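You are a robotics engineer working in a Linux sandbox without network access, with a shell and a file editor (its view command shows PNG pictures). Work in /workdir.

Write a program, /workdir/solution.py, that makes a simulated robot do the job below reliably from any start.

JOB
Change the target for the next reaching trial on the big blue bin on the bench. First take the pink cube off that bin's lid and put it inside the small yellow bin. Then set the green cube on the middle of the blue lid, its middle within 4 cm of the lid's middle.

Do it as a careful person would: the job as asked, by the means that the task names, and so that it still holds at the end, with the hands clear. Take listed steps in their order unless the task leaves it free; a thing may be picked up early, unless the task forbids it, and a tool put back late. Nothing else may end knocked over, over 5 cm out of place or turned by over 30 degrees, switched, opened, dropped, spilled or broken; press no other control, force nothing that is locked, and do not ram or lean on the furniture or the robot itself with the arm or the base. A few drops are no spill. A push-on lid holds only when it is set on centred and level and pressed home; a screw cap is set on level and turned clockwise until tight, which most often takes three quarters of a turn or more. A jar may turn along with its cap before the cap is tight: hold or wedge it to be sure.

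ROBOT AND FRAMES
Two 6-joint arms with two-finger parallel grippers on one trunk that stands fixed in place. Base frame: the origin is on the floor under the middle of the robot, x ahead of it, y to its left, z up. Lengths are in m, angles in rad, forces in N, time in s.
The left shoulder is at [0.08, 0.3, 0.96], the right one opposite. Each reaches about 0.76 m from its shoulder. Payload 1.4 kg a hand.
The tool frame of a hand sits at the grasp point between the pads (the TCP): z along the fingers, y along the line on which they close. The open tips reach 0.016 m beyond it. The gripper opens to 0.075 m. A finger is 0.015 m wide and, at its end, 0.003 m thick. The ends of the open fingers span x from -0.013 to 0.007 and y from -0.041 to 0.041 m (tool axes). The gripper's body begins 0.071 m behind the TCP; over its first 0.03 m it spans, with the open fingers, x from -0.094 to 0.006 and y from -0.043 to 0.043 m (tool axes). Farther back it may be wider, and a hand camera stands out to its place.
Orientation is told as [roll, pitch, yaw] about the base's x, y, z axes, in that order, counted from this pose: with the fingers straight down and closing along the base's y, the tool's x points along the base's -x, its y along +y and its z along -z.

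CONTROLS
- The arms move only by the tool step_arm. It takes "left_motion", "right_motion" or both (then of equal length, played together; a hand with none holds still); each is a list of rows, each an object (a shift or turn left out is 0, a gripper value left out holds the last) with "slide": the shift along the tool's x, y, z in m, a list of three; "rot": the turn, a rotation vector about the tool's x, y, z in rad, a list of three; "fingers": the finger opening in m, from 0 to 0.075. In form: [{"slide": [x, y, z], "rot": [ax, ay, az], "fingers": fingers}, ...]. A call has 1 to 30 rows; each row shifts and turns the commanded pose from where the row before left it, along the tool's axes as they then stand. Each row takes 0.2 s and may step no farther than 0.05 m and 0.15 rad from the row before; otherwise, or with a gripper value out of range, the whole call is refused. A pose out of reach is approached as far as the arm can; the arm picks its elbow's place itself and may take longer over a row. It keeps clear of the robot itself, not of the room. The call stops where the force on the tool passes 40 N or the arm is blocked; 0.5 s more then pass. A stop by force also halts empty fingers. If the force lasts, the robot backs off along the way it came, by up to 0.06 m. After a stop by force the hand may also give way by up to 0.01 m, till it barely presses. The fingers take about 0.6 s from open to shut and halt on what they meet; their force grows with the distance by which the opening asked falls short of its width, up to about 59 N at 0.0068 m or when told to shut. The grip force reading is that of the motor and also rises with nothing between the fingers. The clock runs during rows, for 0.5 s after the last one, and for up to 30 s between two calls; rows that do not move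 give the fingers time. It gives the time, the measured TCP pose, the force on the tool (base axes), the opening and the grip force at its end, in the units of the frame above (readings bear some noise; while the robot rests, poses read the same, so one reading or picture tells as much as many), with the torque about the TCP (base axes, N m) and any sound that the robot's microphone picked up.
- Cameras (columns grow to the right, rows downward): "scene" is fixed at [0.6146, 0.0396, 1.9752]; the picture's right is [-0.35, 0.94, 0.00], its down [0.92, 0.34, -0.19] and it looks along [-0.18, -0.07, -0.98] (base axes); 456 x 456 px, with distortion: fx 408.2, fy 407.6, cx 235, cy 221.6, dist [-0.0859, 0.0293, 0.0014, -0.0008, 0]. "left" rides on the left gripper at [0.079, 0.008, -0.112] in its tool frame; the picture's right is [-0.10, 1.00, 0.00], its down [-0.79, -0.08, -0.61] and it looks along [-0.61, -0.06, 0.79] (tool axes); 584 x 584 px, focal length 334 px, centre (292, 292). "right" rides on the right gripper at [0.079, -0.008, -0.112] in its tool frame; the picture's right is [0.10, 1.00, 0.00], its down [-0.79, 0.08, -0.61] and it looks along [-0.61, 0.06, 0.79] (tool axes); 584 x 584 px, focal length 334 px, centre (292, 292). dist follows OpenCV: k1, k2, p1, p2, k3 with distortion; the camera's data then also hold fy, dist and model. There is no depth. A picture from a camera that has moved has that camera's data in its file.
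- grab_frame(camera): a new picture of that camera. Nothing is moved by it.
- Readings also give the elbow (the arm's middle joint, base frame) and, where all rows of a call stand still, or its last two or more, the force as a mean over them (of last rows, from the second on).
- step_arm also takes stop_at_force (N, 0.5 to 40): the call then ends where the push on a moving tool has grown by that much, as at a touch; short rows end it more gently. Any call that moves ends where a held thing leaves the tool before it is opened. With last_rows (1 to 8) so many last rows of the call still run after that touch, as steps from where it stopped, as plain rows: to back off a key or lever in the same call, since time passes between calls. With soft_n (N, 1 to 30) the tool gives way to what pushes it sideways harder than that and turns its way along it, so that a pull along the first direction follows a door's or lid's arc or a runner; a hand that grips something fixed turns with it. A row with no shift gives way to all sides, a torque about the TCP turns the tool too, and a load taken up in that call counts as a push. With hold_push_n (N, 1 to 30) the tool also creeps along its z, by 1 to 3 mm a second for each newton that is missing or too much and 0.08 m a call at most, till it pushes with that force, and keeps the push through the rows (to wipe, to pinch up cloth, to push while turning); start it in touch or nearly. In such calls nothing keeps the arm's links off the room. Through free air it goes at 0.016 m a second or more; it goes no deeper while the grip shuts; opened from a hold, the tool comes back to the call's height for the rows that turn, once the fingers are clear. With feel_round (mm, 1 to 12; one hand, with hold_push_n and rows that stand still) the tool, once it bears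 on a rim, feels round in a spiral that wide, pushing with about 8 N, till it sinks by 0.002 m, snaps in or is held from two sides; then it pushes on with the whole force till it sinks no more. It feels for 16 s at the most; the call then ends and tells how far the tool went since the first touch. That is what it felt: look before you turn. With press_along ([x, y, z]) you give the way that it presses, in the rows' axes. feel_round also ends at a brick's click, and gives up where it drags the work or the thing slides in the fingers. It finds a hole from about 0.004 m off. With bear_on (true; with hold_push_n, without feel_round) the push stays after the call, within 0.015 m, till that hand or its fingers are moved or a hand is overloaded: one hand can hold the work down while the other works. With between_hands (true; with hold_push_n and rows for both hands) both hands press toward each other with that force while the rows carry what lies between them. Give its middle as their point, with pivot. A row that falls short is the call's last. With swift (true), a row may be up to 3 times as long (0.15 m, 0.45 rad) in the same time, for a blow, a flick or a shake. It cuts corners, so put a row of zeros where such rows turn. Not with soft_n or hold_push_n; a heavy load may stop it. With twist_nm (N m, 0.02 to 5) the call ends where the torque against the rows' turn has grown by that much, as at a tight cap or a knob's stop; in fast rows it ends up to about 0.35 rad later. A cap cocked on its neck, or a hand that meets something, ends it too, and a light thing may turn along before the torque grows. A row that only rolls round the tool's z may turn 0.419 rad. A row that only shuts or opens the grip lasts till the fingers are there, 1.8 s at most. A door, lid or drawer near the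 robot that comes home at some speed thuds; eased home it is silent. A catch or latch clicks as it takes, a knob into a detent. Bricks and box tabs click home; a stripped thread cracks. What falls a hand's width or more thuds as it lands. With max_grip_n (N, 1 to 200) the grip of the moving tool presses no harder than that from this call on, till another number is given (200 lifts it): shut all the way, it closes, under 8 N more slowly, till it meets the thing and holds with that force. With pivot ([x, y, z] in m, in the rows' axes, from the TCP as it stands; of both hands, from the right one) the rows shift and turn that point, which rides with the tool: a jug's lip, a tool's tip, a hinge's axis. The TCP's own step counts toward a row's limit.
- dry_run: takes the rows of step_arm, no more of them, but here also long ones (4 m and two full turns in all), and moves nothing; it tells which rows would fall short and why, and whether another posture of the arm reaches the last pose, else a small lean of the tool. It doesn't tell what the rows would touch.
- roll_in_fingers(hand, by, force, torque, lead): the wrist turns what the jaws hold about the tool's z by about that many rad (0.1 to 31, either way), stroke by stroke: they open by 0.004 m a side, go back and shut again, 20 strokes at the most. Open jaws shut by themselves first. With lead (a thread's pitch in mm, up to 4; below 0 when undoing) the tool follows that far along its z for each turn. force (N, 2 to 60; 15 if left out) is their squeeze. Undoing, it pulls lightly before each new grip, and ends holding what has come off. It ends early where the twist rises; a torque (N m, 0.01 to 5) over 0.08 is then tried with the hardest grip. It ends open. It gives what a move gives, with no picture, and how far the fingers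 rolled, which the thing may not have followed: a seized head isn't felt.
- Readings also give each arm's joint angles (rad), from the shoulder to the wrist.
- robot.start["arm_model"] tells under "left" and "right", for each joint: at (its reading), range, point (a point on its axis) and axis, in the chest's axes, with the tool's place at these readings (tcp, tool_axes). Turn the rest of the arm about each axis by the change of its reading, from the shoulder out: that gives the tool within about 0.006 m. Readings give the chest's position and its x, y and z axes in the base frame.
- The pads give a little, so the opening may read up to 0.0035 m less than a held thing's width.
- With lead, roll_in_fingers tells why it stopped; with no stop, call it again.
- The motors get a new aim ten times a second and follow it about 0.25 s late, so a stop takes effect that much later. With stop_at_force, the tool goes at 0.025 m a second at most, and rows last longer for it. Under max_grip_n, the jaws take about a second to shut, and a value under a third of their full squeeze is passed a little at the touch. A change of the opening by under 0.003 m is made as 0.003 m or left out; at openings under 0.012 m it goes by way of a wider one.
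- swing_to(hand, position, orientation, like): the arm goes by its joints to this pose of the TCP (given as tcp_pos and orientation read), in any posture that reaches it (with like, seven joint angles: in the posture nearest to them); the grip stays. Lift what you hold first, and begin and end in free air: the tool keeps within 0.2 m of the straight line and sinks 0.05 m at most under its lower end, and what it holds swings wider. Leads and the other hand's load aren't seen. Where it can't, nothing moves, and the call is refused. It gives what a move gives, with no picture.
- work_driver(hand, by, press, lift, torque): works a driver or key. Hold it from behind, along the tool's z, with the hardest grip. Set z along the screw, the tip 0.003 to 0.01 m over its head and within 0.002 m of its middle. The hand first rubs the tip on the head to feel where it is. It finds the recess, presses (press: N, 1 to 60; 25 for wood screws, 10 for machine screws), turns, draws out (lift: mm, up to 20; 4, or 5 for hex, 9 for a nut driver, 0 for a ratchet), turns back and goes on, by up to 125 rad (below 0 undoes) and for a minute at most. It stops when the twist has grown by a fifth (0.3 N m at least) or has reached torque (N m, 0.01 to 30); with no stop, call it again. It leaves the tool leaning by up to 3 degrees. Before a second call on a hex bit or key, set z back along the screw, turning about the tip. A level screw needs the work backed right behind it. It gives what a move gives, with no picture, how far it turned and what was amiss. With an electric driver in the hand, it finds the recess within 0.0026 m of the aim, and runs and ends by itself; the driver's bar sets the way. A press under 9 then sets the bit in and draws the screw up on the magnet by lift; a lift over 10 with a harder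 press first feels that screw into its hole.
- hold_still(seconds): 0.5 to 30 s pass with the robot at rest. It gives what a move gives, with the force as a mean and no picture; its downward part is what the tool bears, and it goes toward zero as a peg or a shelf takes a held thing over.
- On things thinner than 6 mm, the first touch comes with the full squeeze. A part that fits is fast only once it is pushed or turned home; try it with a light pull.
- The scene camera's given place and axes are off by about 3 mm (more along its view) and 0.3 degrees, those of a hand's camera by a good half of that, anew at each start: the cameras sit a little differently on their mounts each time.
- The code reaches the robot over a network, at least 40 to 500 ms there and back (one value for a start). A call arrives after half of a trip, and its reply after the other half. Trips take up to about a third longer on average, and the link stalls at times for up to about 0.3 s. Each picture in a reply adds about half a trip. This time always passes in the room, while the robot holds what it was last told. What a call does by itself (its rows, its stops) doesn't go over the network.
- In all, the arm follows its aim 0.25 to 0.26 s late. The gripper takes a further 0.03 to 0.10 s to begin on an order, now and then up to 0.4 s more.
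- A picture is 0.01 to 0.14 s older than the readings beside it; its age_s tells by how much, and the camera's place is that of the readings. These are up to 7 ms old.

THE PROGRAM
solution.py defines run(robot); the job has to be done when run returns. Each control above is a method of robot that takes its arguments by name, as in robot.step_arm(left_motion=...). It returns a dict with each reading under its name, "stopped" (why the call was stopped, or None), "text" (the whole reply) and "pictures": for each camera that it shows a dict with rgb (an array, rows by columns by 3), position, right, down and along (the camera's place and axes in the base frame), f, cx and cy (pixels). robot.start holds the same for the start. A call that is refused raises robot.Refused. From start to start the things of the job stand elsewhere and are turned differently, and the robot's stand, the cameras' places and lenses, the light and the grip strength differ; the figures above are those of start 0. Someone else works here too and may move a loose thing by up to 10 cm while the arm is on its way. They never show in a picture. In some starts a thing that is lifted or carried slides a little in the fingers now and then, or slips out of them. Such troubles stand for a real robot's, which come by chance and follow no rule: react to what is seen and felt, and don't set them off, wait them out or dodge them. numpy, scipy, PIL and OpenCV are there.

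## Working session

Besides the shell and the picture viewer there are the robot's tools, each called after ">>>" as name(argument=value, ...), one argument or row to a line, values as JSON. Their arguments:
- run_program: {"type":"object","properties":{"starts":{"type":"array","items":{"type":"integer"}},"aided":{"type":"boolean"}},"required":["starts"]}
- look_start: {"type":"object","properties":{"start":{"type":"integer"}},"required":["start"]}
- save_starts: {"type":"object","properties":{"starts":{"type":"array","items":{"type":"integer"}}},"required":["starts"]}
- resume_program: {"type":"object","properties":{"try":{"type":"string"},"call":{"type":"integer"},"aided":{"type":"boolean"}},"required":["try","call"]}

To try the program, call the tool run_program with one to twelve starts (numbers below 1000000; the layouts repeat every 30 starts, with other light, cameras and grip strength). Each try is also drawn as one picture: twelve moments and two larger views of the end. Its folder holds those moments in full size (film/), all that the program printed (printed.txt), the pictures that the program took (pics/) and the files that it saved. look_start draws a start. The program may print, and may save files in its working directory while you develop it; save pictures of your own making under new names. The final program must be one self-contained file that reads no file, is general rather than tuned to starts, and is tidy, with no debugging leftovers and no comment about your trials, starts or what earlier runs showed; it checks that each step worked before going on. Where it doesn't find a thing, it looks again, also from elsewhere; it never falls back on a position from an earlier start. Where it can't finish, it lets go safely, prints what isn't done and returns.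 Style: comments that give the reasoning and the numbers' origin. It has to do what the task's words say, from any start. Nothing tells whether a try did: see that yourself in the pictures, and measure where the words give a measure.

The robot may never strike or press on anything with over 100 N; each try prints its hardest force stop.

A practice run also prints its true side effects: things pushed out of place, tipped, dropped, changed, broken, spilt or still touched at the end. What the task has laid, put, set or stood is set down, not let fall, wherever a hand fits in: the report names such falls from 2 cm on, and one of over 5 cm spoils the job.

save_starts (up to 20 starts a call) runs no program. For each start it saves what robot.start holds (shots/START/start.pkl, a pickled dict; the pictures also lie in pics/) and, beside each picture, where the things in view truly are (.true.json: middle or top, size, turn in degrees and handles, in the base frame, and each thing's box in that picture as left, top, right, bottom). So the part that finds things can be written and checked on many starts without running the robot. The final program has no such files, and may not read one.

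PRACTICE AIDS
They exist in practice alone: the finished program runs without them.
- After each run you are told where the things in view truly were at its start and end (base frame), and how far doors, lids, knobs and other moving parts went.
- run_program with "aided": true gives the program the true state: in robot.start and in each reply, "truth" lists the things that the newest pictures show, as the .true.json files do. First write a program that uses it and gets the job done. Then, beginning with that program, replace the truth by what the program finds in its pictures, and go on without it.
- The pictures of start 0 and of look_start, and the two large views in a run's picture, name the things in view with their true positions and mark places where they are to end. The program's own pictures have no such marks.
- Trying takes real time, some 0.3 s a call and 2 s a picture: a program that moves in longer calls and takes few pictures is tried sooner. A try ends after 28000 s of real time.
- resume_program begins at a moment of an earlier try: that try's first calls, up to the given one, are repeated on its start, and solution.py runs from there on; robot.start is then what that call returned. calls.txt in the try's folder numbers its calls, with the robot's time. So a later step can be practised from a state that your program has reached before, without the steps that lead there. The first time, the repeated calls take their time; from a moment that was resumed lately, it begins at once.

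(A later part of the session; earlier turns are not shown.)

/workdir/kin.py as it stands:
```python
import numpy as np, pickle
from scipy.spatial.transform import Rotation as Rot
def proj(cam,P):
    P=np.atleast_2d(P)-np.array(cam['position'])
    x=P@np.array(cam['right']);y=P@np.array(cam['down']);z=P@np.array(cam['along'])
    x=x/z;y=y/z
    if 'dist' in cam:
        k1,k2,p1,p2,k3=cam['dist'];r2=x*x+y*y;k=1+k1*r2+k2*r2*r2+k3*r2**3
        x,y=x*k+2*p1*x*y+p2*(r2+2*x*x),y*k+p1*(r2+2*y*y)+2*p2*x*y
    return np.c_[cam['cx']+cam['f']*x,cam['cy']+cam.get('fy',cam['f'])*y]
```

View /tmp/a.png

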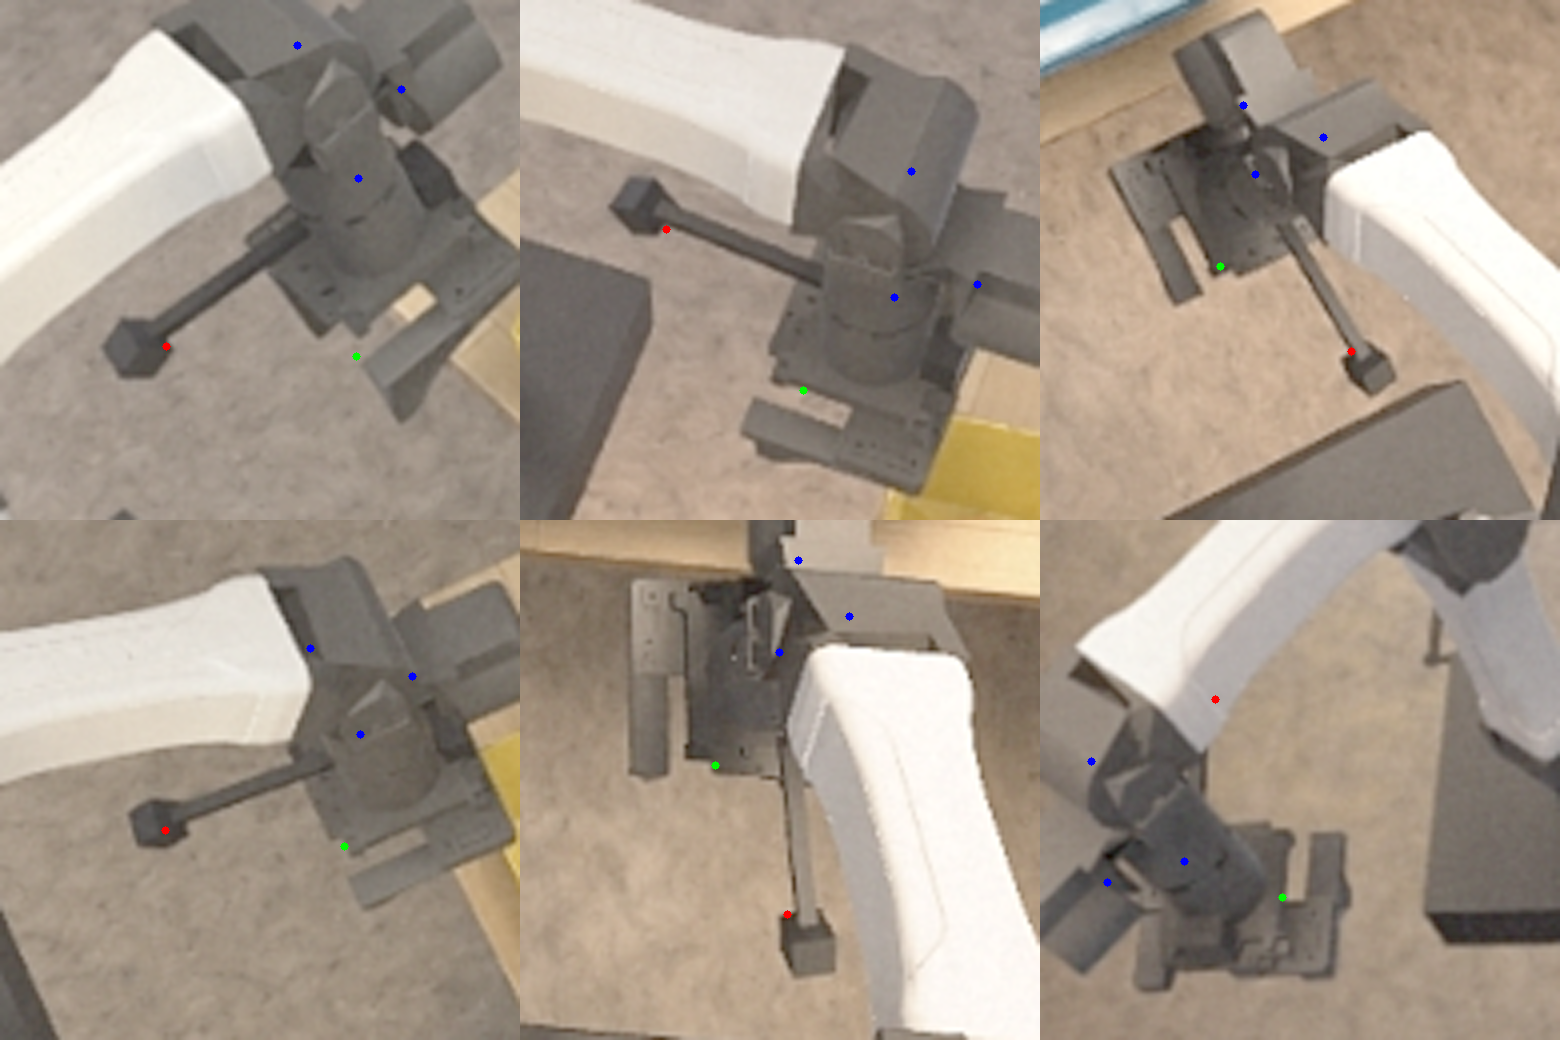

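```bash
cd /workdir && cat >> kin.py <<'E'
from scipy.optimize import least_squares
class Arm:
    def __init__(s,start,side):
        m=start['arm_model'][side];k=[0,1,3,4,5,6]
        s.at=np.array(m['at'])[k];s.ax=np.array(m['axis'])[k];s.ax/=np.linalg.norm(s.ax,axis=1)[:,None]
        s.pt=np.array(m['point'])[k]+start['chest position'];s.rng=np.array(m['range'])[k]
        s.tcp=np.array(m['tcp'])+start['chest position'];s.R=Rot.from_matrix(np.array(m['tool_axes']).T).as_matrix()
    def fk(s,q):
        p=s.tcp.copy();R=s.R.copy()
        for i in range(5,-1,-1):
            r=Rot.from_rotvec(s.ax[i]*(q[i]-s.at[i])).as_matrix()
            p=s.pt[i]+r@(p-s.pt[i]);R=r@R
        return p,R
    def ik(s,p,R,q0=None):
        def f(q):
            a,b=s.fk(q);return np.r_[a-p,0.2*Rot.from_matrix(b@R.T).as_rotvec()]
        q0=np.clip(s.at+[0,.6,-.6,-.5,0,0] if q0 is None else q0,s.rng[:,0]+1e-3,s.rng[:,1]-1e-3)
        r=least_squares(f,q0,bounds=s.rng.T)
        return r.x,np.linalg.norm(r.fun)
def tool(az,th):
    z=np.array([np.cos(th)*np.cos(az),np.cos(th)*np.sin(az),-np.sin(th)]);y=np.array([-np.sin(az),np.cos(az),0])
    return np.c_[np.cross(y,z),y,z]
E
cat > t2.py <<'E'
from kin import *
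d=pickle.load(open('shots/0/start.pkl','rb'))
A={s:Arm(d,s) for s in('left','right')}
def maxth(side,p,az):
    for th in range(90,0,-3):
        q,e=A[side].ik(np.array(p),tool(np.radians(az),np.radians(th)))
        if e<5e-4: return th
    return None
for bx,by in ((.56,-.15),(.56,-.2),(.56,-.25),(.61,-.15),(.61,-.2),(.61,-.25),(.66,-.2),(.66,-.25)):
    pk=[bx-.06,by+.17,1.057];g=[bx-.09,by-.05,1.057];m=[bx,by,1.054]
    azl=np.degrees(np.arctan2(pk[1]-.3,pk[0]-.06));azr=np.degrees(np.arctan2(pk[1]+.3,pk[0]-.06))
    print(bx,by,'pink L az0',maxth('left',pk,0),'radial %.0f'%azl,maxth('left',pk,azl),'| R az0',maxth('right',pk,0),'radial %.0f'%azr,maxth('right',pk,azr),'| green R',maxth('right',g,0),'mid',maxth('right',m,0),maxth('right',m,np.degrees(np.arctan2(m[1]+.3,m[0]-.06))))
for p in ([.48,.26,.782],[.55,.22,.782],[.6,.32,.782],[.66,.32,.782],[.62,.38,.782]):
    print(p,maxth('left',p,0))
E
python3 t2.py
```

```text
0.56 -0.15 pink L az0 51 radial -32 54 | R az0 45 radial 36 51 | green R 72 mid 54 54
0.56 -0.2 pink L az0 42 radial -37 48 | R az0 51 radial 32 57 | green R 72 mid 57 57
0.56 -0.25 pink L az0 33 radial -41 45 | R az0 60 radial 27 60 | green R 72 mid 60 60
0.61 -0.15 pink L az0 42 radial -30 48 | R az0 36 radial 33 42 | green R 63 mid 45 45
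0.61 -0.2 pink L az0 36 radial -34 42 | R az0 45 radial 29 48 | green R 66 mid 48 48
0.61 -0.25 pink L az0 27 radial -38 36 | R az0 51 radial 24 51 | green R 66 mid 48 48
0.66 -0.2 pink L az0 27 radial -31 33 | R az0 36 radial 27 39 | green R 57 mid 39 39
0.66 -0.25 pink L az0 18 radial -35 27 | R az0 42 radial 22 42 | green R 57 mid 39 39
[0.48, 0.26, 0.782] 90
[0.55, 0.22, 0.782] 87
[0.6, 0.32, 0.782] 75
[0.66, 0.32, 0.782] 63
[0.62, 0.38, 0.782] 69
```

```bash
cd /workdir && cat > base.py <<'E'
import numpy as np, pickle
from scipy.spatial.transform import Rotation as Rot
R0=np.diag([-1.,1,-1])
def pose(r,side):
    return np.array(r[side+'_tcp_pos']),Rot.from_euler('xyz',r[side+'_orientation']).as_matrix()@R0
def tool(az,th):
    az=np.radians(az);th=np.radians(th)
    z=np.array([np.cos(th)*np.cos(az),np.cos(th)*np.sin(az),-np.sin(th)]);y=np.array([-np.sin(az),np.cos(az),0])
    return np.c_[np.cross(y,z),y,z]
def rows(p0,R0_,p1,R1,dl=0.03,da=0.1,n=None):
    rv=Rot.from_matrix(R0_.T@R1).as_rotvec()
    n=n or max(1,int(np.ceil(max(np.linalg.norm(p1-p0)/dl,np.linalg.norm(rv)/da))))
    out=[];R=R0_.copy();st=Rot.from_rotvec(rv/n).as_matrix()
    for i in range(n):
        out.append({'slide':(R.T@(p1-p0)/n).tolist(),'rot':(rv/n).tolist()});R=R@st
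    return out
E
cat base.py > solution.py; cat >> solution.py <<'E'
def run(robot):
    log=[]
    cmd={s:pose(robot.start,s) for s in('left','right')}
    def go(side,p,R,**kw):
        p=np.array(p,float)
        r=robot.step_arm(**{side+'_motion':rows(*cmd[side],p,R)},**kw)
        cmd[side]=(p,R)
        a,b=pose(r,side)
        print(side,'cmd',p,'err',np.round(a-p,4),np.round(np.degrees(Rot.from_matrix(b@R.T).as_rotvec()),2),r['stopped'],'F',r[side+'_force'],r[side+'_joint angles'],r['time'],list(r['pictures']))
        log.append((side,p,R,r));return r
    def pic(c):
        r=robot.grab_frame(camera=c);log.append(('pic',c,None,r));return r
    r=go('right',[.30,-.30,1.0],tool(0,80));print(r['text'])
    go('right',[.33,-.30,1.15],tool(0,55))
    go('left',[.38,.30,1.0],tool(0,80))
    go('left',[.40,.33,1.15],tool(0,55))
    r=pic('scene');print(r['text'],r.keys());pic('left');pic('right')
    go('right',[.50,-.25,1.13],tool(0,55));pic('right');pic('scene')
    go('right',[.50,-.25,1.13],tool(0,55))
    go('right',[.50,-.25,1.135],tool(0,55))
    go('right',[.50,-.25,1.14],tool(0,55))
    go('right',[.50,-.25,1.135],tool(0,55))
    go('right',[.50,-.25,1.13],tool(0,55))
    go('right',[.505,-.25,1.13],tool(0,55))
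    go('right',[.505,-.245,1.13],tool(0,55))
    r=robot.dry_run(right_motion=rows(*cmd['right'],np.array([.66,-.2,1.07]),tool(0,45)));print(r)
    go('right',[.55,-.07,1.13],tool(20,38));pic('right');pic('scene')
    go('left',[.40,.22,1.13],tool(-50,45));pic('left')
    go('right',[.45,-.25,1.15],tool(0,50))
    go('left',[.55,.30,1.0],tool(20,65));pic('left');pic('scene')
    pickle.dump(log,open('log.pkl','wb'))
E
```

```text
(no output)
```

>>> run_program(
  starts=[1],
  aided=true,
)

```text
start 1: the program ran to its end; ended at 27 s after 27 calls; force stops 0; side effects: none; picture: runs/003_start1/film.png
truly, at the start (base frame, m): cube middle [0.6, -0.03, 1.054], turned 0.0 degrees; cube bin middle [0.597, 0.317, 0.822], turned 113.0 degrees; cube middle [0.57, -0.25, 1.054], turned 0.0 degrees; rover bin lid panel top [0.66, -0.192, 1.035], turned 0.0 degrees; cube middle [0.53, 0.321, 0.779], turned -136.0 degrees; cube middle [0.554, 0.266, 0.779], turned -147.0 degrees; cube middle [0.609, 0.289, 0.779], turned -169.0 degrees; rover bin middle [0.66, -0.2, 0.91], turned 0.0 degrees; rover bin lid middle [0.66, -0.2, 1.049], turned 0.0 degrees
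truly, at the end (base frame, m): cube middle [0.6, -0.03, 1.054], turned 0.0 degrees; cube bin middle [0.597, 0.317, 0.822], turned 113.0 degrees; cube middle [0.57, -0.25, 1.054], turned 0.0 degrees; rover bin lid panel top [0.66, -0.192, 1.035], turned 0.0 degrees; cube middle [0.53, 0.321, 0.779], turned -136.0 degrees; cube middle [0.554, 0.266, 0.779], turned -147.0 degrees; cube middle [0.609, 0.289, 0.779], turned -169.0 degrees; rover bin lid middle [0.66, -0.2, 1.049], turned 0.0 degrees; rover bin middle [0.66, -0.2, 0.91], turned 0.0 degrees
ow 2, 3, 4, 5, 6 (row 2: the arm can't take that pose from this posture; short by 0.01 m and 0.0 rad; no clear posture reaches the last pose from here; it does with the tool turned by [0.0, -0.262, 0.0] rad about the base axes)", 'right hand would fall short': "row 2, 3, 4, 5, 6 (row 2: the arm can't take that pose from this posture; short by 0.01 m and 0.0 rad; no clear posture reaches the last pose from here; it does with the tool turned by [0.0, -0.262, 0.0] rad about the base axes)", 'truth': [{'name': 'cube', 'centre': [0.6, -0.03, 1.054], 'size': [0.031, 0.031, 0.031], 'yaw': 0.0, 'tilt': 0, 'foot_top_z': [1.038, 1.069]}, {'name': 'cube bin', 'centre': [0.597, 0.317, 0.822], 'size': [0.15, 0.235, 0.125], 'yaw': 113.0, 'tilt': 0, 'foot_top_z': [0.76, 0.885], 'handles': [[0.702, 0.362, 0.825]]}, {'name': 'cube', 'centre': [0.57, -0.25, 1.054], 'size': [0.031, 0.031, 0.031], 'yaw': 0.0, 'tilt': 0, 'foot_top_z': [1.038, 1.069]}, {'name': 'rover bin lid panel', 'top': [0.66, -0.192, 1.035], 'size': [0.12, 0.22], 'yaw': 0.0}, {'name': 'rover bin lid', 'centre': [0.66, -0.2, 1.049], 'size': [0.402, 0.639, 0.033], 'yaw': 0.0, 'tilt': 0, 'foot_top_z': [1.032, 1.065], 'handles': [[0.66, -0.512, 1.048], [0.66, 0.112, 1.048]]},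 {'name': 'rover bin', 'centre': [0.66, -0.2, 0.91], 'size': [0.389, 0.633, 0.3], 'yaw': 0.0, 'tilt': 0, 'foot_top_z': [0.76, 1.059], 'handles': [[0.66, -0.508, 1.031], [0.66, 0.108, 1.031]]}, {'name': 'cube', 'centre': [0.53, 0.321, 0.779], 'size': [0.031, 0.031, 0.031], 'yaw': -136.0, 'tilt': 0, 'foot_top_z': [0.764, 0.795]}, {'name': 'cube', 'centre': [0.554, 0.266, 0.779], 'size': [0.031, 0.031, 0.031], 'yaw': -147.0, 'tilt': 0, 'foot_top_z': [0.764, 0.795]}, {'name': 'cube', 'centre': [0.609, 0.289, 0.779], 'size': [0.031, 0.031, 0.031], 'yaw': -169.0, 'tilt': 0, 'foot_top_z': [0.764, 0.795]}], 'pictures': {}}
right cmd [ 0.55 -0.07  1.13] err [-0.0021 -0.0044  0.0047] [ 0.47 -0.16 -0.31] None F [-6.7, -4.2, -4.2] [0.452, 0.562, 0.0, 0.691, 0.977, 1.653, 0.072] 18.0 []
left cmd [0.4  0.22 1.13] err [-0.0015  0.0029  0.0034] [ 0.04 -0.81  0.63] None F [0.4, 0.7, 2.2] [0.042, -0.019, 0.0, 1.346, 1.204, 1.028, -0.649] 21.0 []
right cmd [ 0.45 -0.25  1.15] err [ 0.0029  0.0027 -0.0014] [-0.31 -0.17  0.14] None F [-1.8, 0.9, -4.1] [0.166, 0.18, 0.0, 1.037, 1.23, 1.679, 0.122] 23.4 []
left cmd [0.55 0.3  1.  ] err [-0.0011 -0.0029  0.0018] [-0.22 -0.61 -0.83] None F [-12.1, 0.3, -4.3] [0.026, 0.684, 0.0, 0.831, 1.204, 1.717, 0.332] 26.6 []
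```

```bash
cd /workdir && ls -R runs/003_start1 | head -80; cut -c1-330 runs/003_start1/printed.txt; cat runs/003_start1/calls.txt | cut -c1-200 | head -10
```

```text
runs/003_start1:
calls.txt
film
film.png
log.pkl
pics
printed.txt
solution.py

runs/003_start1/film:
00_0s.png
01_7s.png
02_7s.png
03_7s.png
04_10s.png
05_15s.png
06_15s.png
07_18s.png
08_27s.png
09_27s.png
10_27s.png
11_27s.png

runs/003_start1/pics:
000_left.json
000_left.png
000_right.json
000_right.png
000_scene.json
000_scene.png
006_scene.json
006_scene.png
007_left.json
007_left.png
008_right.json
008_right.png
010_right.json
010_right.png
011_scene.json
011_scene.png
022_right.json
022_right.png
023_scene.json
023_scene.png
025_left.json
025_left.png
029_left.json
029_left.png
030_scene.json
030_scene.png
right cmd [ 0.3 -0.3  1. ] err [ 0.0015 -0.0014 -0.0037] [-0.28  0.6   0.07] None F [-3.3, -0.2, -3.4] [-0.002, -0.099, 0.0, 1.84, 1.237, 1.576, -0.003] 1.4 []
time: 1.4
left_tcp_pos: [0.3987, 0.2979, 0.8852]
left_orientation: [-0.007, -0.009, -0.01]
left_force: [1.0, -0.9, 0.8]
left_moment: [0.02, -0.01, -0.03]
left_opening: 0.0751
left_finger_force: 0.1
left_joint angles: [0.003, 0.466, 0.0, 1.627, 1.042, 1.564, -0.005]
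left_elbow: [0.199, 0.299, 1.1961]
right_tcp_pos: [0.3015, -0.3014, 0.9963]
right_orientation: [-0.005, -0.164, 0.002]
right_force: [-3.3, -0.2, -3.4]
right_moment: [-0.02, -0.07, 0.03]
right_opening: 0.0751
right_finger_force: 0.1
right_joint angles: [-0.002, -0.099, 0.0, 1.84, 1.237, 1.576, -0.003]
right_elbow: [0.054, -0.2999, 1.223]
right joints allow a turn about the tool's z of: [2.094, -2.094]
chest position: [-0.0, -0.0001, 0.9602]
chest axes: [[1.0, 0.0, 0.0], [0.0, 1.0, 0.0], [0.0, 0.0, 1.0]]
right cmd [ 0.33 -0.3   1.15] err [ 0.0025 -0.0008 -0.0023] [-0.09  0.22  0.05] None F [-2.1, -0.3, -5.0] [-0.003, -0.192, 0.0, 1.361, 1.367, 1.571, -0.003] 3.3 []
left cmd [0.38 0.3  1.  ] err [ 0.0001  0.0003 -0.004 ] [-0.11  1.   -0.13] None F [0.3, -0.3, -1.9] [-0.002, 0.209, 0.0, 1.515, 1.26, 1.569, -0.003] 4.8 []
left cmd [0.4  0.33 1.15] err [ 0.0028 -0.0002 -0.0049] [0.09 0.51 0.24] None F [-2.7, -1.8, -5.0] [-0.103, 0.07, 0.0, 1.129, 1.344, 1.517, -0.08] 6.7 []
taken dict_keys(['stopped', 'text', 'taken', 'truth', 'pictures'])
right cmd [ 0.5  -0.25  1.13] err [-0.0003 -0.0017  0.0027] [ 0.23 -0.52  0.28] None F [-7.9, -2.7, -8.6] [0.124, 0.496, 0.0, 0.618, 1.412, 1.637, 0.099] 9.2 []
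right cmd [ 0.5  -0.25  1.13] err [-0.0003 -0.0016  0.0027] [ 0.23 -0.52  0.28] None F [-4.8, -1.2, -5.0] [0.124, 0.496, 0.0, 0.618, 1.41, 1.637, 0.099] 10.6 []
right cmd [ 0.5   -0.25   1.135] err [-0.0002 -0.0015  0.0029] [ 0.23 -0.58  0.28] None F [-5.5, -1.2, -5.6] [0.124, 0.532, 0.0, 0.532, 1.459, 1.635, 0.099] 11.4 []
right cmd [ 0.5  -0.25  1.14] err [-0.0005 -0.0011  0.0026] [ 0.23 -0.58  0.28] None F [-5.4, -2.7, -5.4] [0.126, 0.586, 0.0, 0.408, 1.529, 1.637, 0.099] 12.3 []
right cmd [ 0.5   -0.25   1.135] err [ 0.0019 -0.0009 -0.005 ] [0.09 0.91 0.35] None F [2.7, -0.2, 1.6] [0.126, 0.564, 0.0, 0.506, 1.482, 1.637, 0.099] 13.2 []
right cmd [ 0.5  -0.25  1.13] err [ 0.0015 -0.0008 -0.0048] [0.05 0.79 0.32] None F [8.0, 0.6, 6.4] [0.126, 0.518, 0.0, 0.609, 1.422, 1.637, 0.099] 14.1 []
right cmd [ 0.505 -0.25   1.13 ] err [-0.0014 -0.0015  0.0043] [ 0.33 -0.81  0.29] None F [0.5, 0.3, 1.4] [0.124, 0.527, 0.0, 0.562, 1.431, 1.637, 0.099] 14.9 []
right cmd [ 0.505 -0.245  1.13 ] err [-0.0005 -0.0015  0.0024] [ 0.23 -0.52  0.39] None F [-4.3, -0.6, -4.3] [0.136, 0.541, 0.0, 0.543, 1.442, 1.642, 0.108] 15.8 []
{'stopped': None, 'text': "right hand would fall short: row 2, 3, 4, 5, 6 (row 2: the arm can't take that pose from this posture; short by 0.01 m and 0.0 rad; no clear posture reaches the last pose from here; it does with the tool turned by [0.0, -0.262, 0.0] rad about the base axes)", 'right hand would fall short': "row 2, 3, 4
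right cmd [ 0.55 -0.07  1.13] err [-0.0021 -0.0044  0.0047] [ 0.47 -0.16 -0.31] None F [-6.7, -4.2, -4.2] [0.452, 0.562, 0.0, 0.691, 0.977, 1.653, 0.072] 18.0 []
left cmd [0.4  0.22 1.13] err [-0.0015  0.0029  0.0034] [ 0.04 -0.81  0.63] None F [0.4, 0.7, 2.2] [0.042, -0.019, 0.0, 1.346, 1.204, 1.028, -0.649] 21.0 []
right cmd [ 0.45 -0.25  1.15] err [ 0.0029  0.0027 -0.0014] [-0.31 -0.17  0.14] None F [-1.8, 0.9, -4.1] [0.166, 0.18, 0.0, 1.037, 1.23, 1.679, 0.122] 23.4 []
left cmd [0.55 0.3  1.  ] err [-0.0011 -0.0029  0.0018] [-0.22 -0.61 -0.83] None F [-12.1, 0.3, -4.3] [0.026, 0.684, 0.0, 0.831, 1.204, 1.717, 0.332] 26.6 []
1 1.4 s step_arm
2 3.3 s step_arm
3 4.8 s step_arm
4 6.7 s step_arm
5 6.8 s grab_frame
6 7.1 s grab_frame
7 7.3 s grab_frame
8 9.2 s step_arm
9 9.4 s grab_frame
10 9.6 s grab_frame
```

View /workdir/runs/003_start1/film.png

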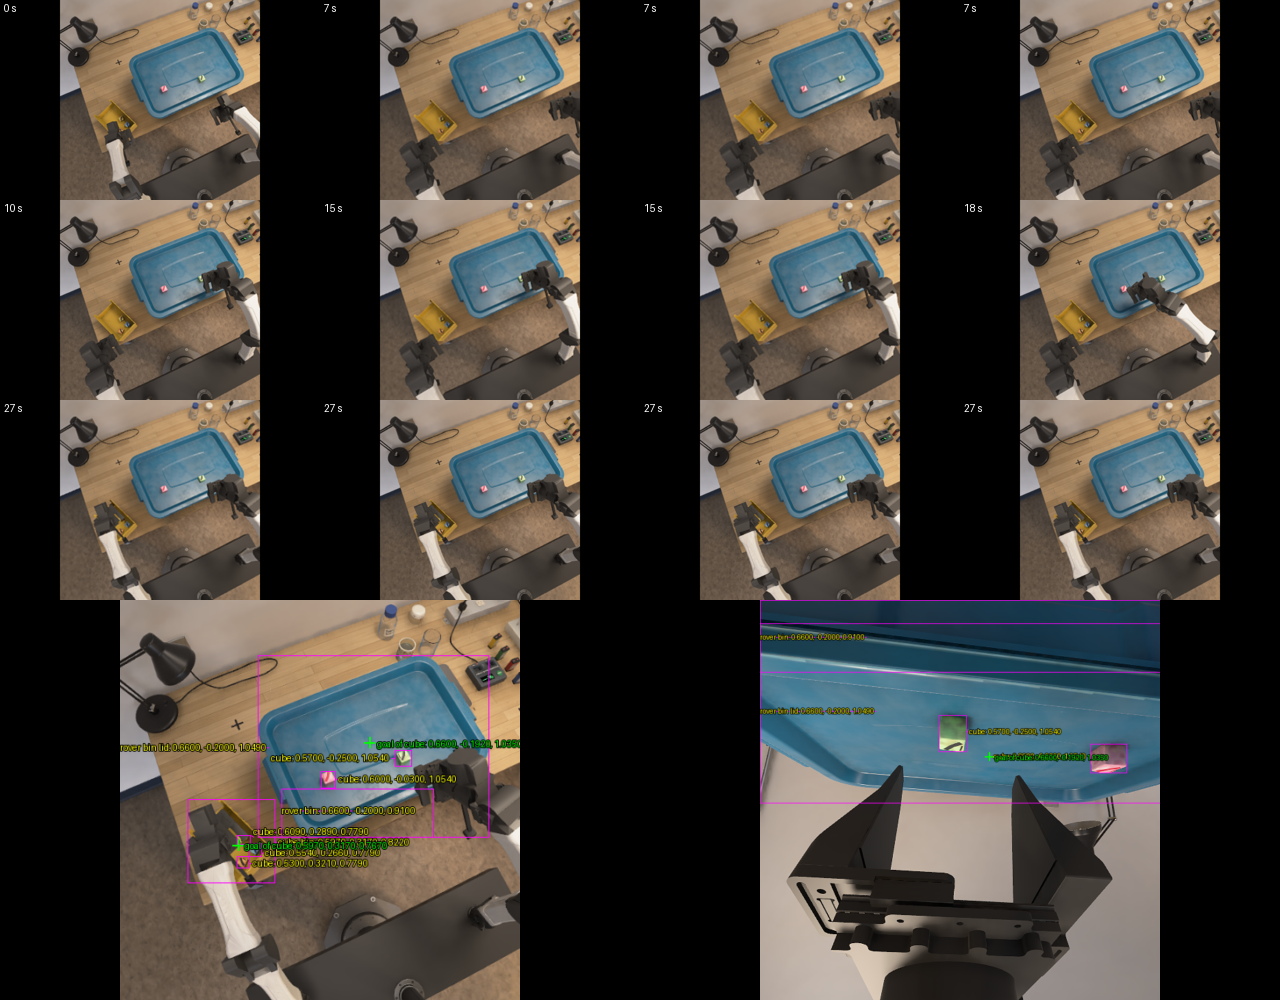

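```bash
cd /workdir && cat > t3.py <<'E'
from kin import *
import cv2,itertools
from PIL import Image
log=pickle.load(open('runs/003_start1/log.pkl','rb'))
ims=[]
for a,c,_,r in log:
    if a=='pic' and c!='scene':
        cam=r['pictures'][c];im=cam['rgb'].copy()
        for t in r['truth']:
            if t['name']=='cube':
                P=np.array(list(itertools.product([-1,1],repeat=3)))*.0155@Rot.from_euler('z',t['yaw'],degrees=True).as_matrix().T+t['centre']
                if ((P-cam['position'])@cam['along']).min()>0.02:
                    for q in proj(cam,P): cv2.circle(im,tuple(int(v) for v in q),1,(255,0,0),-1)
        ims.append(im[::-1,::-1])
Image.fromarray(np.vstack([np.hstack(ims[:3]),np.hstack(ims[3:])])).save('/tmp/a.png')
E
python3 t3.py
```

```text
(no output)
```

View /tmp/a.png

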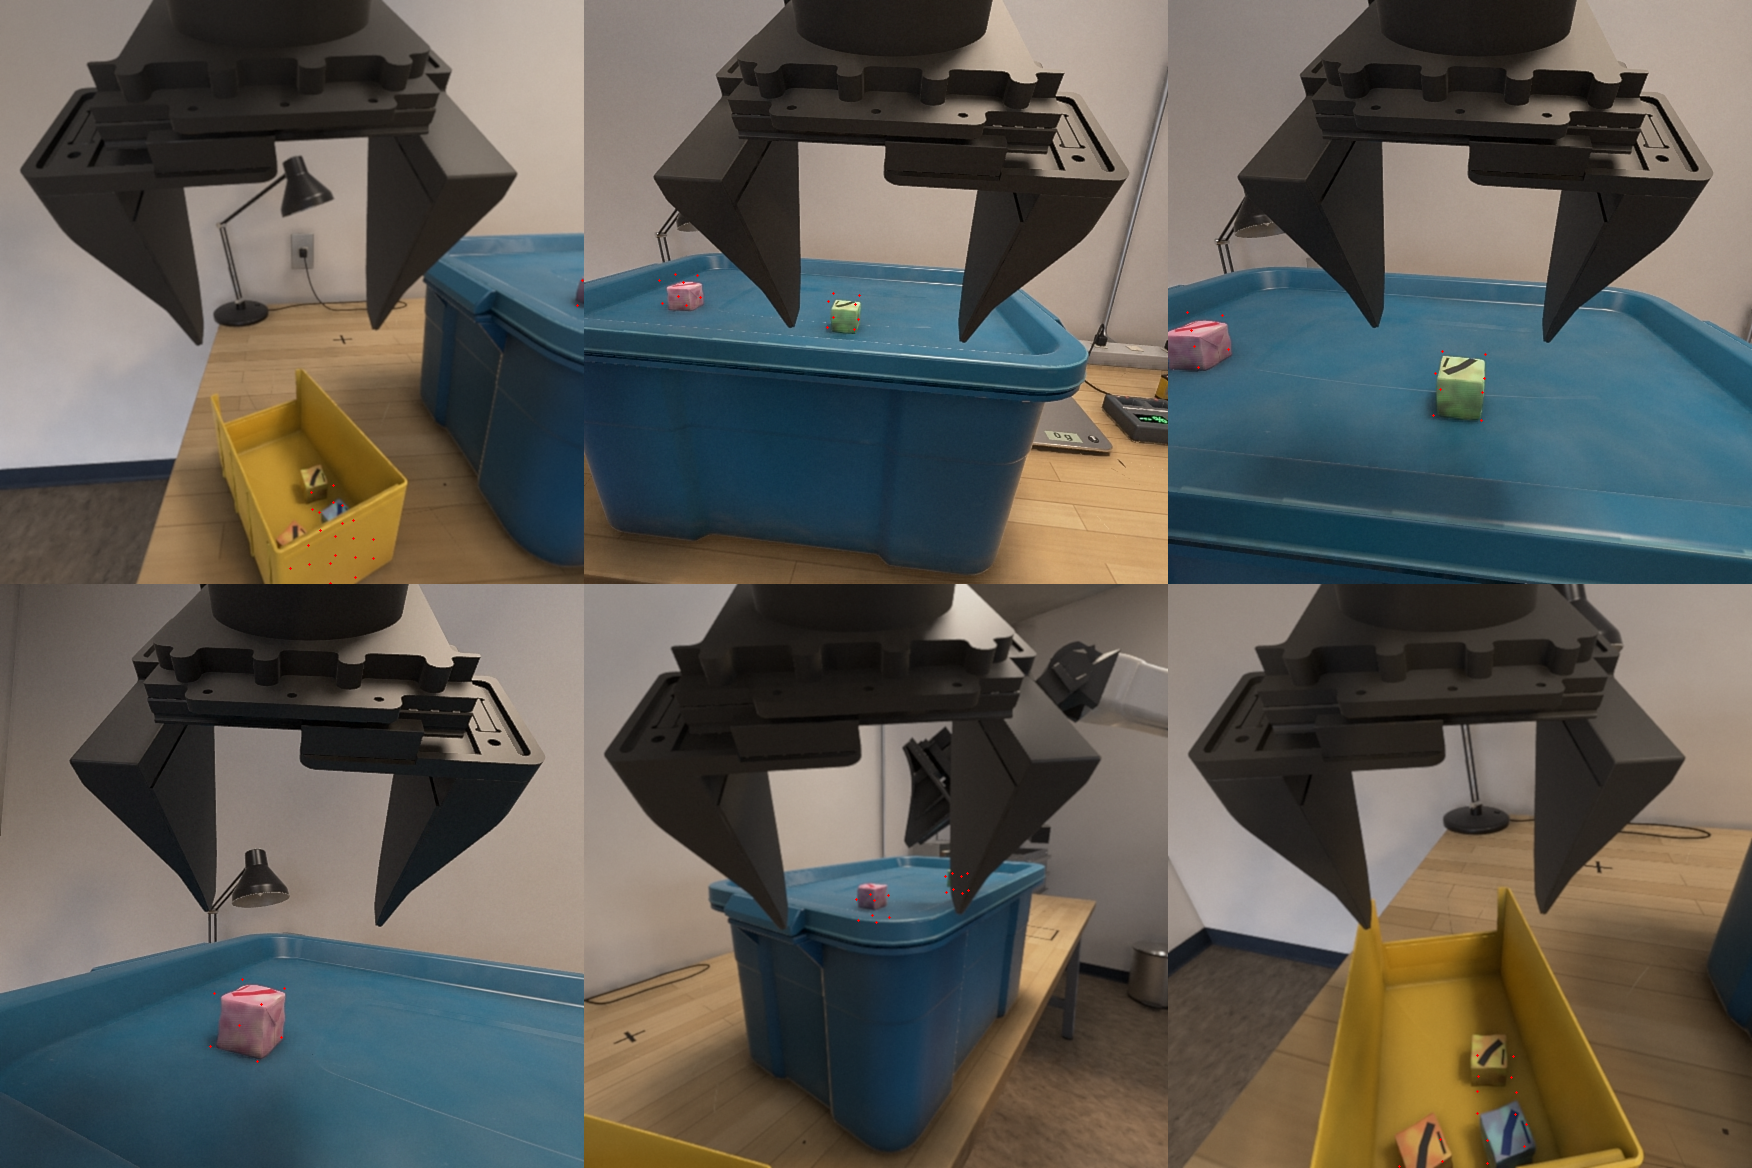

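```bash
cd /workdir && cat > t4.py <<'E'
from kin import *
import cv2,json
from PIL import Image
def load(s,c='scene'):
    d=pickle.load(open(f'shots/{s}/start.pkl','rb'));t=json.load(open(f'shots/{s}/pics/000_{c}.true.json'))['things']
    return d['pictures'][c],t
def rect(cam,c,yaw,z,hx,hy,res):
    X,Y=np.meshgrid(np.arange(-hx,hx,res),np.arange(-hy,hy,res),indexing='ij')
    a=np.radians(yaw);P=np.c_[c[0]+X.ravel()*np.cos(a)-Y.ravel()*np.sin(a),c[1]+X.ravel()*np.sin(a)+Y.ravel()*np.cos(a),np.full(X.size,z)]
    u=(proj(cam,P)-.5).reshape(*X.shape,2).astype(np.float32)
    return cv2.remap(cam['rgb'],u[...,0],u[...,1],cv2.INTER_CUBIC)
if __name__=='__main__':
    L=[]
    for s in range(30):
        cam,t=load(s);p=[x for x in t if x['name']=='rover bin lid panel'][0]['top']
        L.append(rect(cam,[p[0],p[1]-.008],0,1.063,.25,.37,.001).astype(float))
    L=np.array(L);L[L.sum(-1)==0]=np.nan
    m=np.nanmedian(L,0).astype(np.uint8).copy()
    for k in range(-35,36,5): cv2.line(m,(370+k*10,245),(370+k*10,255),(255,0,0),1)
    for k in range(-25,26,5): cv2.line(m,(365,250+k*10),(375,250+k*10),(255,0,0),1)
    ims=[]
    for s in (0,2,3,4,5,9,10,17,19,21,24,28):
        cam,t=load(s);b=[x for x in t if x['name']=='cube bin'][0]
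        im=rect(cam,b['centre'],b['yaw'],.885,.15,.19,.001)
        cv2.rectangle(im,(190-117,150-75),(190+117,150+75),(255,0,0),1);ims.append(im)
    y=np.vstack([np.hstack(ims[i:i+4]) for i in (0,4,8)])
    out=np.zeros((1400,1520,3),np.uint8);out[:500,:740]=m;out[500:]=y
    Image.fromarray(out).save('/tmp/a.png')
E
python3 t4.py
```

```text
(no output)
```

View /tmp/a.png

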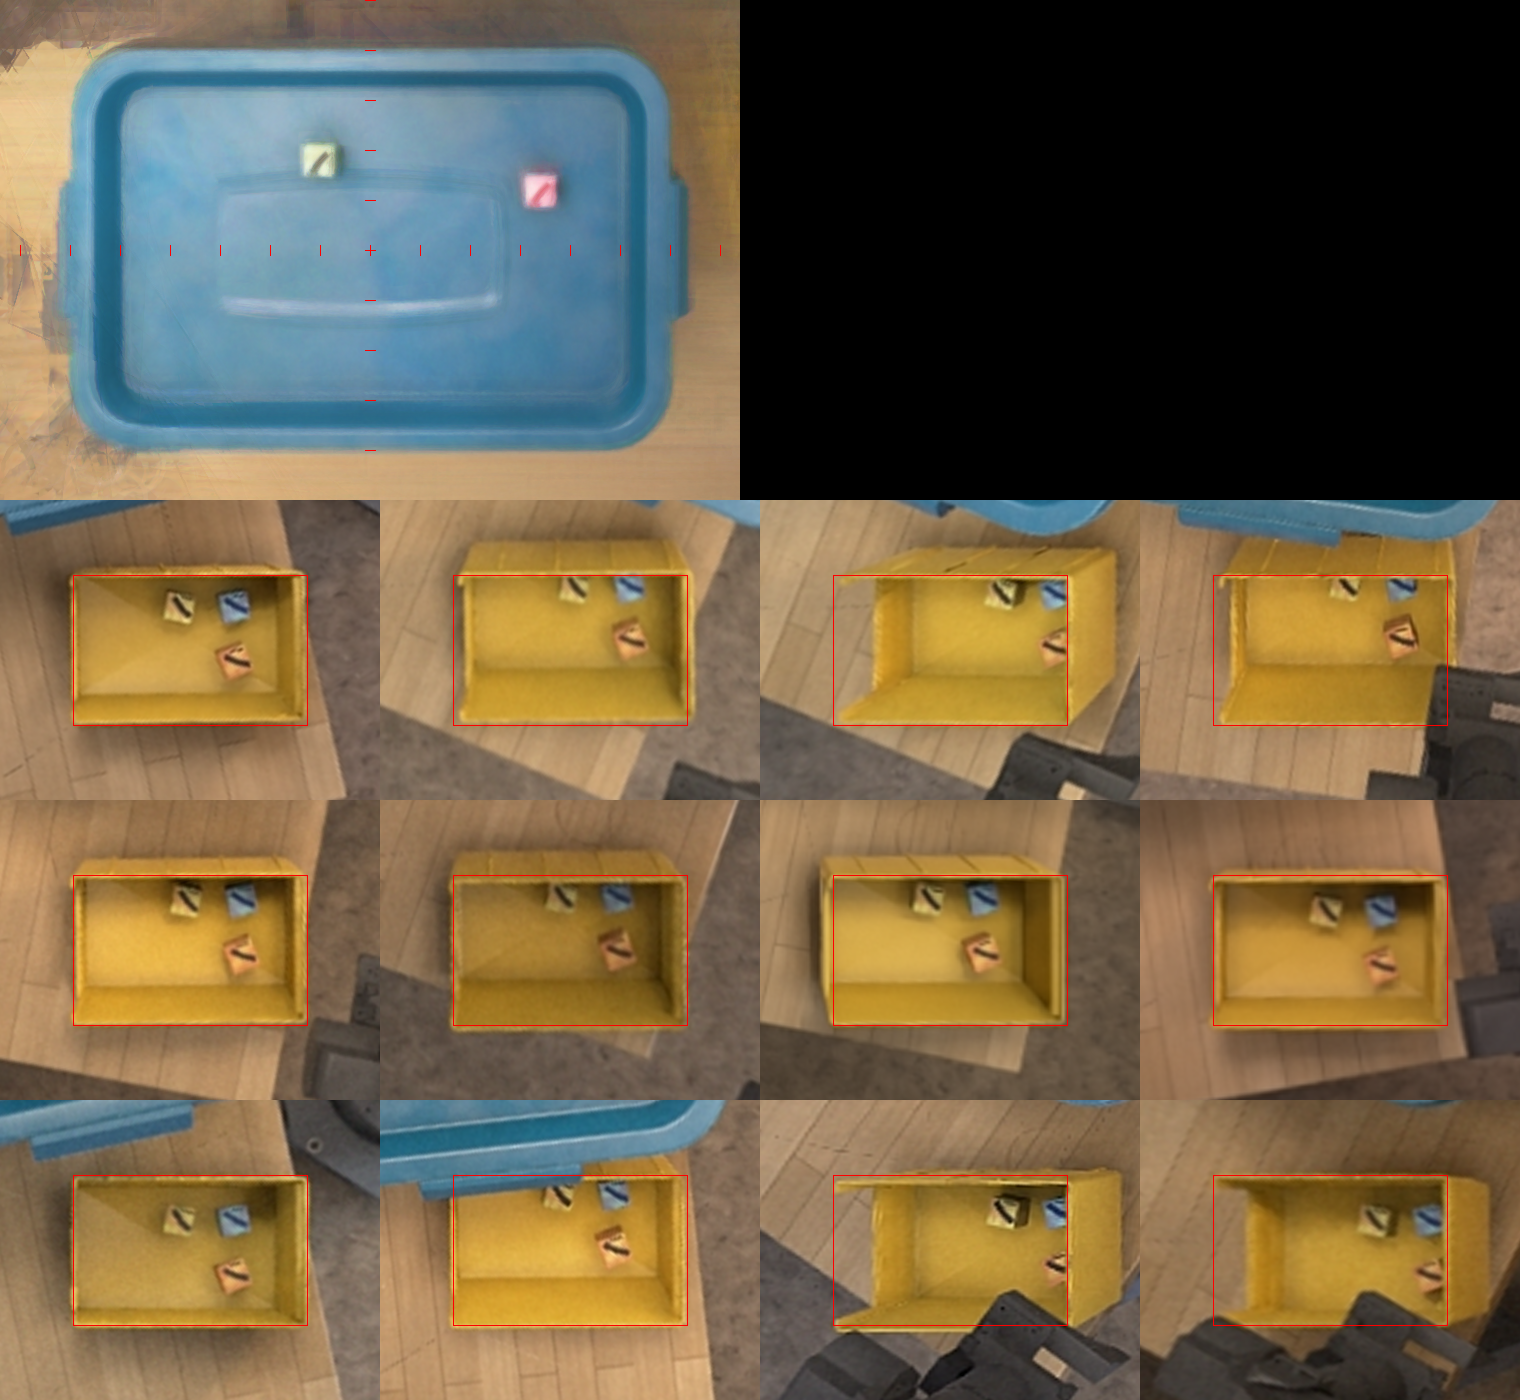

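>>> save_starts(
  starts=[30,31,32,33,34,35,36,37,38,39,40,41,42,43,44,45,46,47,48,49],
)

```text
shots/30: start.pkl, pics/000_scene.true.json, pics/000_right.true.json, pics/000_left.true.json
shots/31: start.pkl, pics/000_scene.true.json, pics/000_right.true.json, pics/000_left.true.json
shots/32: start.pkl, pics/000_scene.true.json, pics/000_right.true.json, pics/000_left.true.json
shots/33: start.pkl, pics/000_scene.true.json, pics/000_right.true.json, pics/000_left.true.json
shots/34: start.pkl, pics/000_scene.true.json, pics/000_right.true.json, pics/000_left.true.json
shots/35: start.pkl, pics/000_scene.true.json, pics/000_right.true.json, pics/000_left.true.json
shots/36: start.pkl, pics/000_scene.true.json, pics/000_right.true.json, pics/000_left.true.json
shots/37: start.pkl, pics/000_scene.true.json, pics/000_right.true.json, pics/000_left.true.json
shots/38: start.pkl, pics/000_scene.true.json, pics/000_right.true.json, pics/000_left.true.json
shots/39: start.pkl, pics/000_scene.true.json, pics/000_right.true.json, pics/000_left.true.json
shots/40: start.pkl, pics/000_scene.true.json, pics/000_right.true.json, pics/000_left.true.json
shots/41: start.pkl, pics/000_scene.true.json, pics/000_right.true.json, pics/000_left.true.json
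shots/42: start.pkl, pics/000_scene.true.json, pics/000_right.true.json, pics/000_left.true.json
shots/43: start.pkl, pics/000_scene.true.json, pics/000_right.true.json, pics/000_left.true.json
shots/44: start.pkl, pics/000_scene.true.json, pics/000_right.true.json, pics/000_left.true.json
shots/45: start.pkl, pics/000_scene.true.json, pics/000_right.true.json, pics/000_left.true.json
shots/46: start.pkl, pics/000_scene.true.json, pics/000_right.true.json, pics/000_left.true.json
shots/47: start.pkl, pics/000_scene.true.json, pics/000_right.true.json, pics/000_left.true.json
shots/48: start.pkl, pics/000_scene.true.json, pics/000_right.true.json, pics/000_left.true.json
shots/49: start.pkl, pics/000_scene.true.json, pics/000_right.true.json, pics/000_left.true.json
```

>>> save_starts(
  starts=[50,51,52,53,54,55,56,57,58,59,60,61,62,63,64,65,66,67,68,69],
)

```text
shots/50: start.pkl, pics/000_scene.true.json, pics/000_right.true.json, pics/000_left.true.json
shots/51: start.pkl, pics/000_scene.true.json, pics/000_right.true.json, pics/000_left.true.json
shots/52: start.pkl, pics/000_scene.true.json, pics/000_right.true.json, pics/000_left.true.json
shots/53: start.pkl, pics/000_scene.true.json, pics/000_right.true.json, pics/000_left.true.json
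shots/54: start.pkl, pics/000_scene.true.json, pics/000_right.true.json, pics/000_left.true.json
shots/55: start.pkl, pics/000_scene.true.json, pics/000_right.true.json, pics/000_left.true.json
shots/56: start.pkl, pics/000_scene.true.json, pics/000_right.true.json, pics/000_left.true.json
shots/57: start.pkl, pics/000_scene.true.json, pics/000_right.true.json, pics/000_left.true.json
shots/58: start.pkl, pics/000_scene.true.json, pics/000_right.true.json, pics/000_left.true.json
shots/59: start.pkl, pics/000_scene.true.json, pics/000_right.true.json, pics/000_left.true.json
shots/60: start.pkl, pics/000_scene.true.json, pics/000_right.true.json, pics/000_left.true.json
shots/61: start.pkl, pics/000_scene.true.json, pics/000_right.true.json, pics/000_left.true.json
shots/62: start.pkl, pics/000_scene.true.json, pics/000_right.true.json, pics/000_left.true.json
shots/63: start.pkl, pics/000_scene.true.json, pics/000_right.true.json, pics/000_left.true.json
shots/64: start.pkl, pics/000_scene.true.json, pics/000_right.true.json, pics/000_left.true.json
shots/65: start.pkl, pics/000_scene.true.json, pics/000_right.true.json, pics/000_left.true.json
shots/66: start.pkl, pics/000_scene.true.json, pics/000_right.true.json, pics/000_left.true.json
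shots/67: start.pkl, pics/000_scene.true.json, pics/000_right.true.json, pics/000_left.true.json
shots/68: start.pkl, pics/000_scene.true.json, pics/000_right.true.json, pics/000_left.true.json
shots/69: start.pkl, pics/000_scene.true.json, pics/000_right.true.json, pics/000_left.true.json
```

>>> save_starts(
  starts=[70,71,72,73,74,75,76,77,78,79,80,81,82,83,84,85,86,87,88,89],
)

```text
shots/70: start.pkl, pics/000_scene.true.json, pics/000_right.true.json, pics/000_left.true.json
shots/71: start.pkl, pics/000_scene.true.json, pics/000_right.true.json, pics/000_left.true.json
shots/72: start.pkl, pics/000_scene.true.json, pics/000_right.true.json, pics/000_left.true.json
shots/73: start.pkl, pics/000_scene.true.json, pics/000_right.true.json, pics/000_left.true.json
shots/74: start.pkl, pics/000_scene.true.json, pics/000_right.true.json, pics/000_left.true.json
shots/75: start.pkl, pics/000_scene.true.json, pics/000_right.true.json, pics/000_left.true.json
shots/76: start.pkl, pics/000_scene.true.json, pics/000_right.true.json, pics/000_left.true.json
shots/77: start.pkl, pics/000_scene.true.json, pics/000_right.true.json, pics/000_left.true.json
shots/78: start.pkl, pics/000_scene.true.json, pics/000_right.true.json, pics/000_left.true.json
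shots/79: start.pkl, pics/000_scene.true.json, pics/000_right.true.json, pics/000_left.true.json
shots/80: start.pkl, pics/000_scene.true.json, pics/000_right.true.json, pics/000_left.true.json
shots/81: start.pkl, pics/000_scene.true.json, pics/000_right.true.json, pics/000_left.true.json
shots/82: start.pkl, pics/000_scene.true.json, pics/000_right.true.json, pics/000_left.true.json
shots/83: start.pkl, pics/000_scene.true.json, pics/000_right.true.json, pics/000_left.true.json
shots/84: start.pkl, pics/000_scene.true.json, pics/000_right.true.json, pics/000_left.true.json
shots/85: start.pkl, pics/000_scene.true.json, pics/000_right.true.json, pics/000_left.true.json
shots/86: start.pkl, pics/000_scene.true.json, pics/000_right.true.json, pics/000_left.true.json
shots/87: start.pkl, pics/000_scene.true.json, pics/000_right.true.json, pics/000_left.true.json
shots/88: start.pkl, pics/000_scene.true.json, pics/000_right.true.json, pics/000_left.true.json
shots/89: start.pkl, pics/000_scene.true.json, pics/000_right.true.json, pics/000_left.true.json
```

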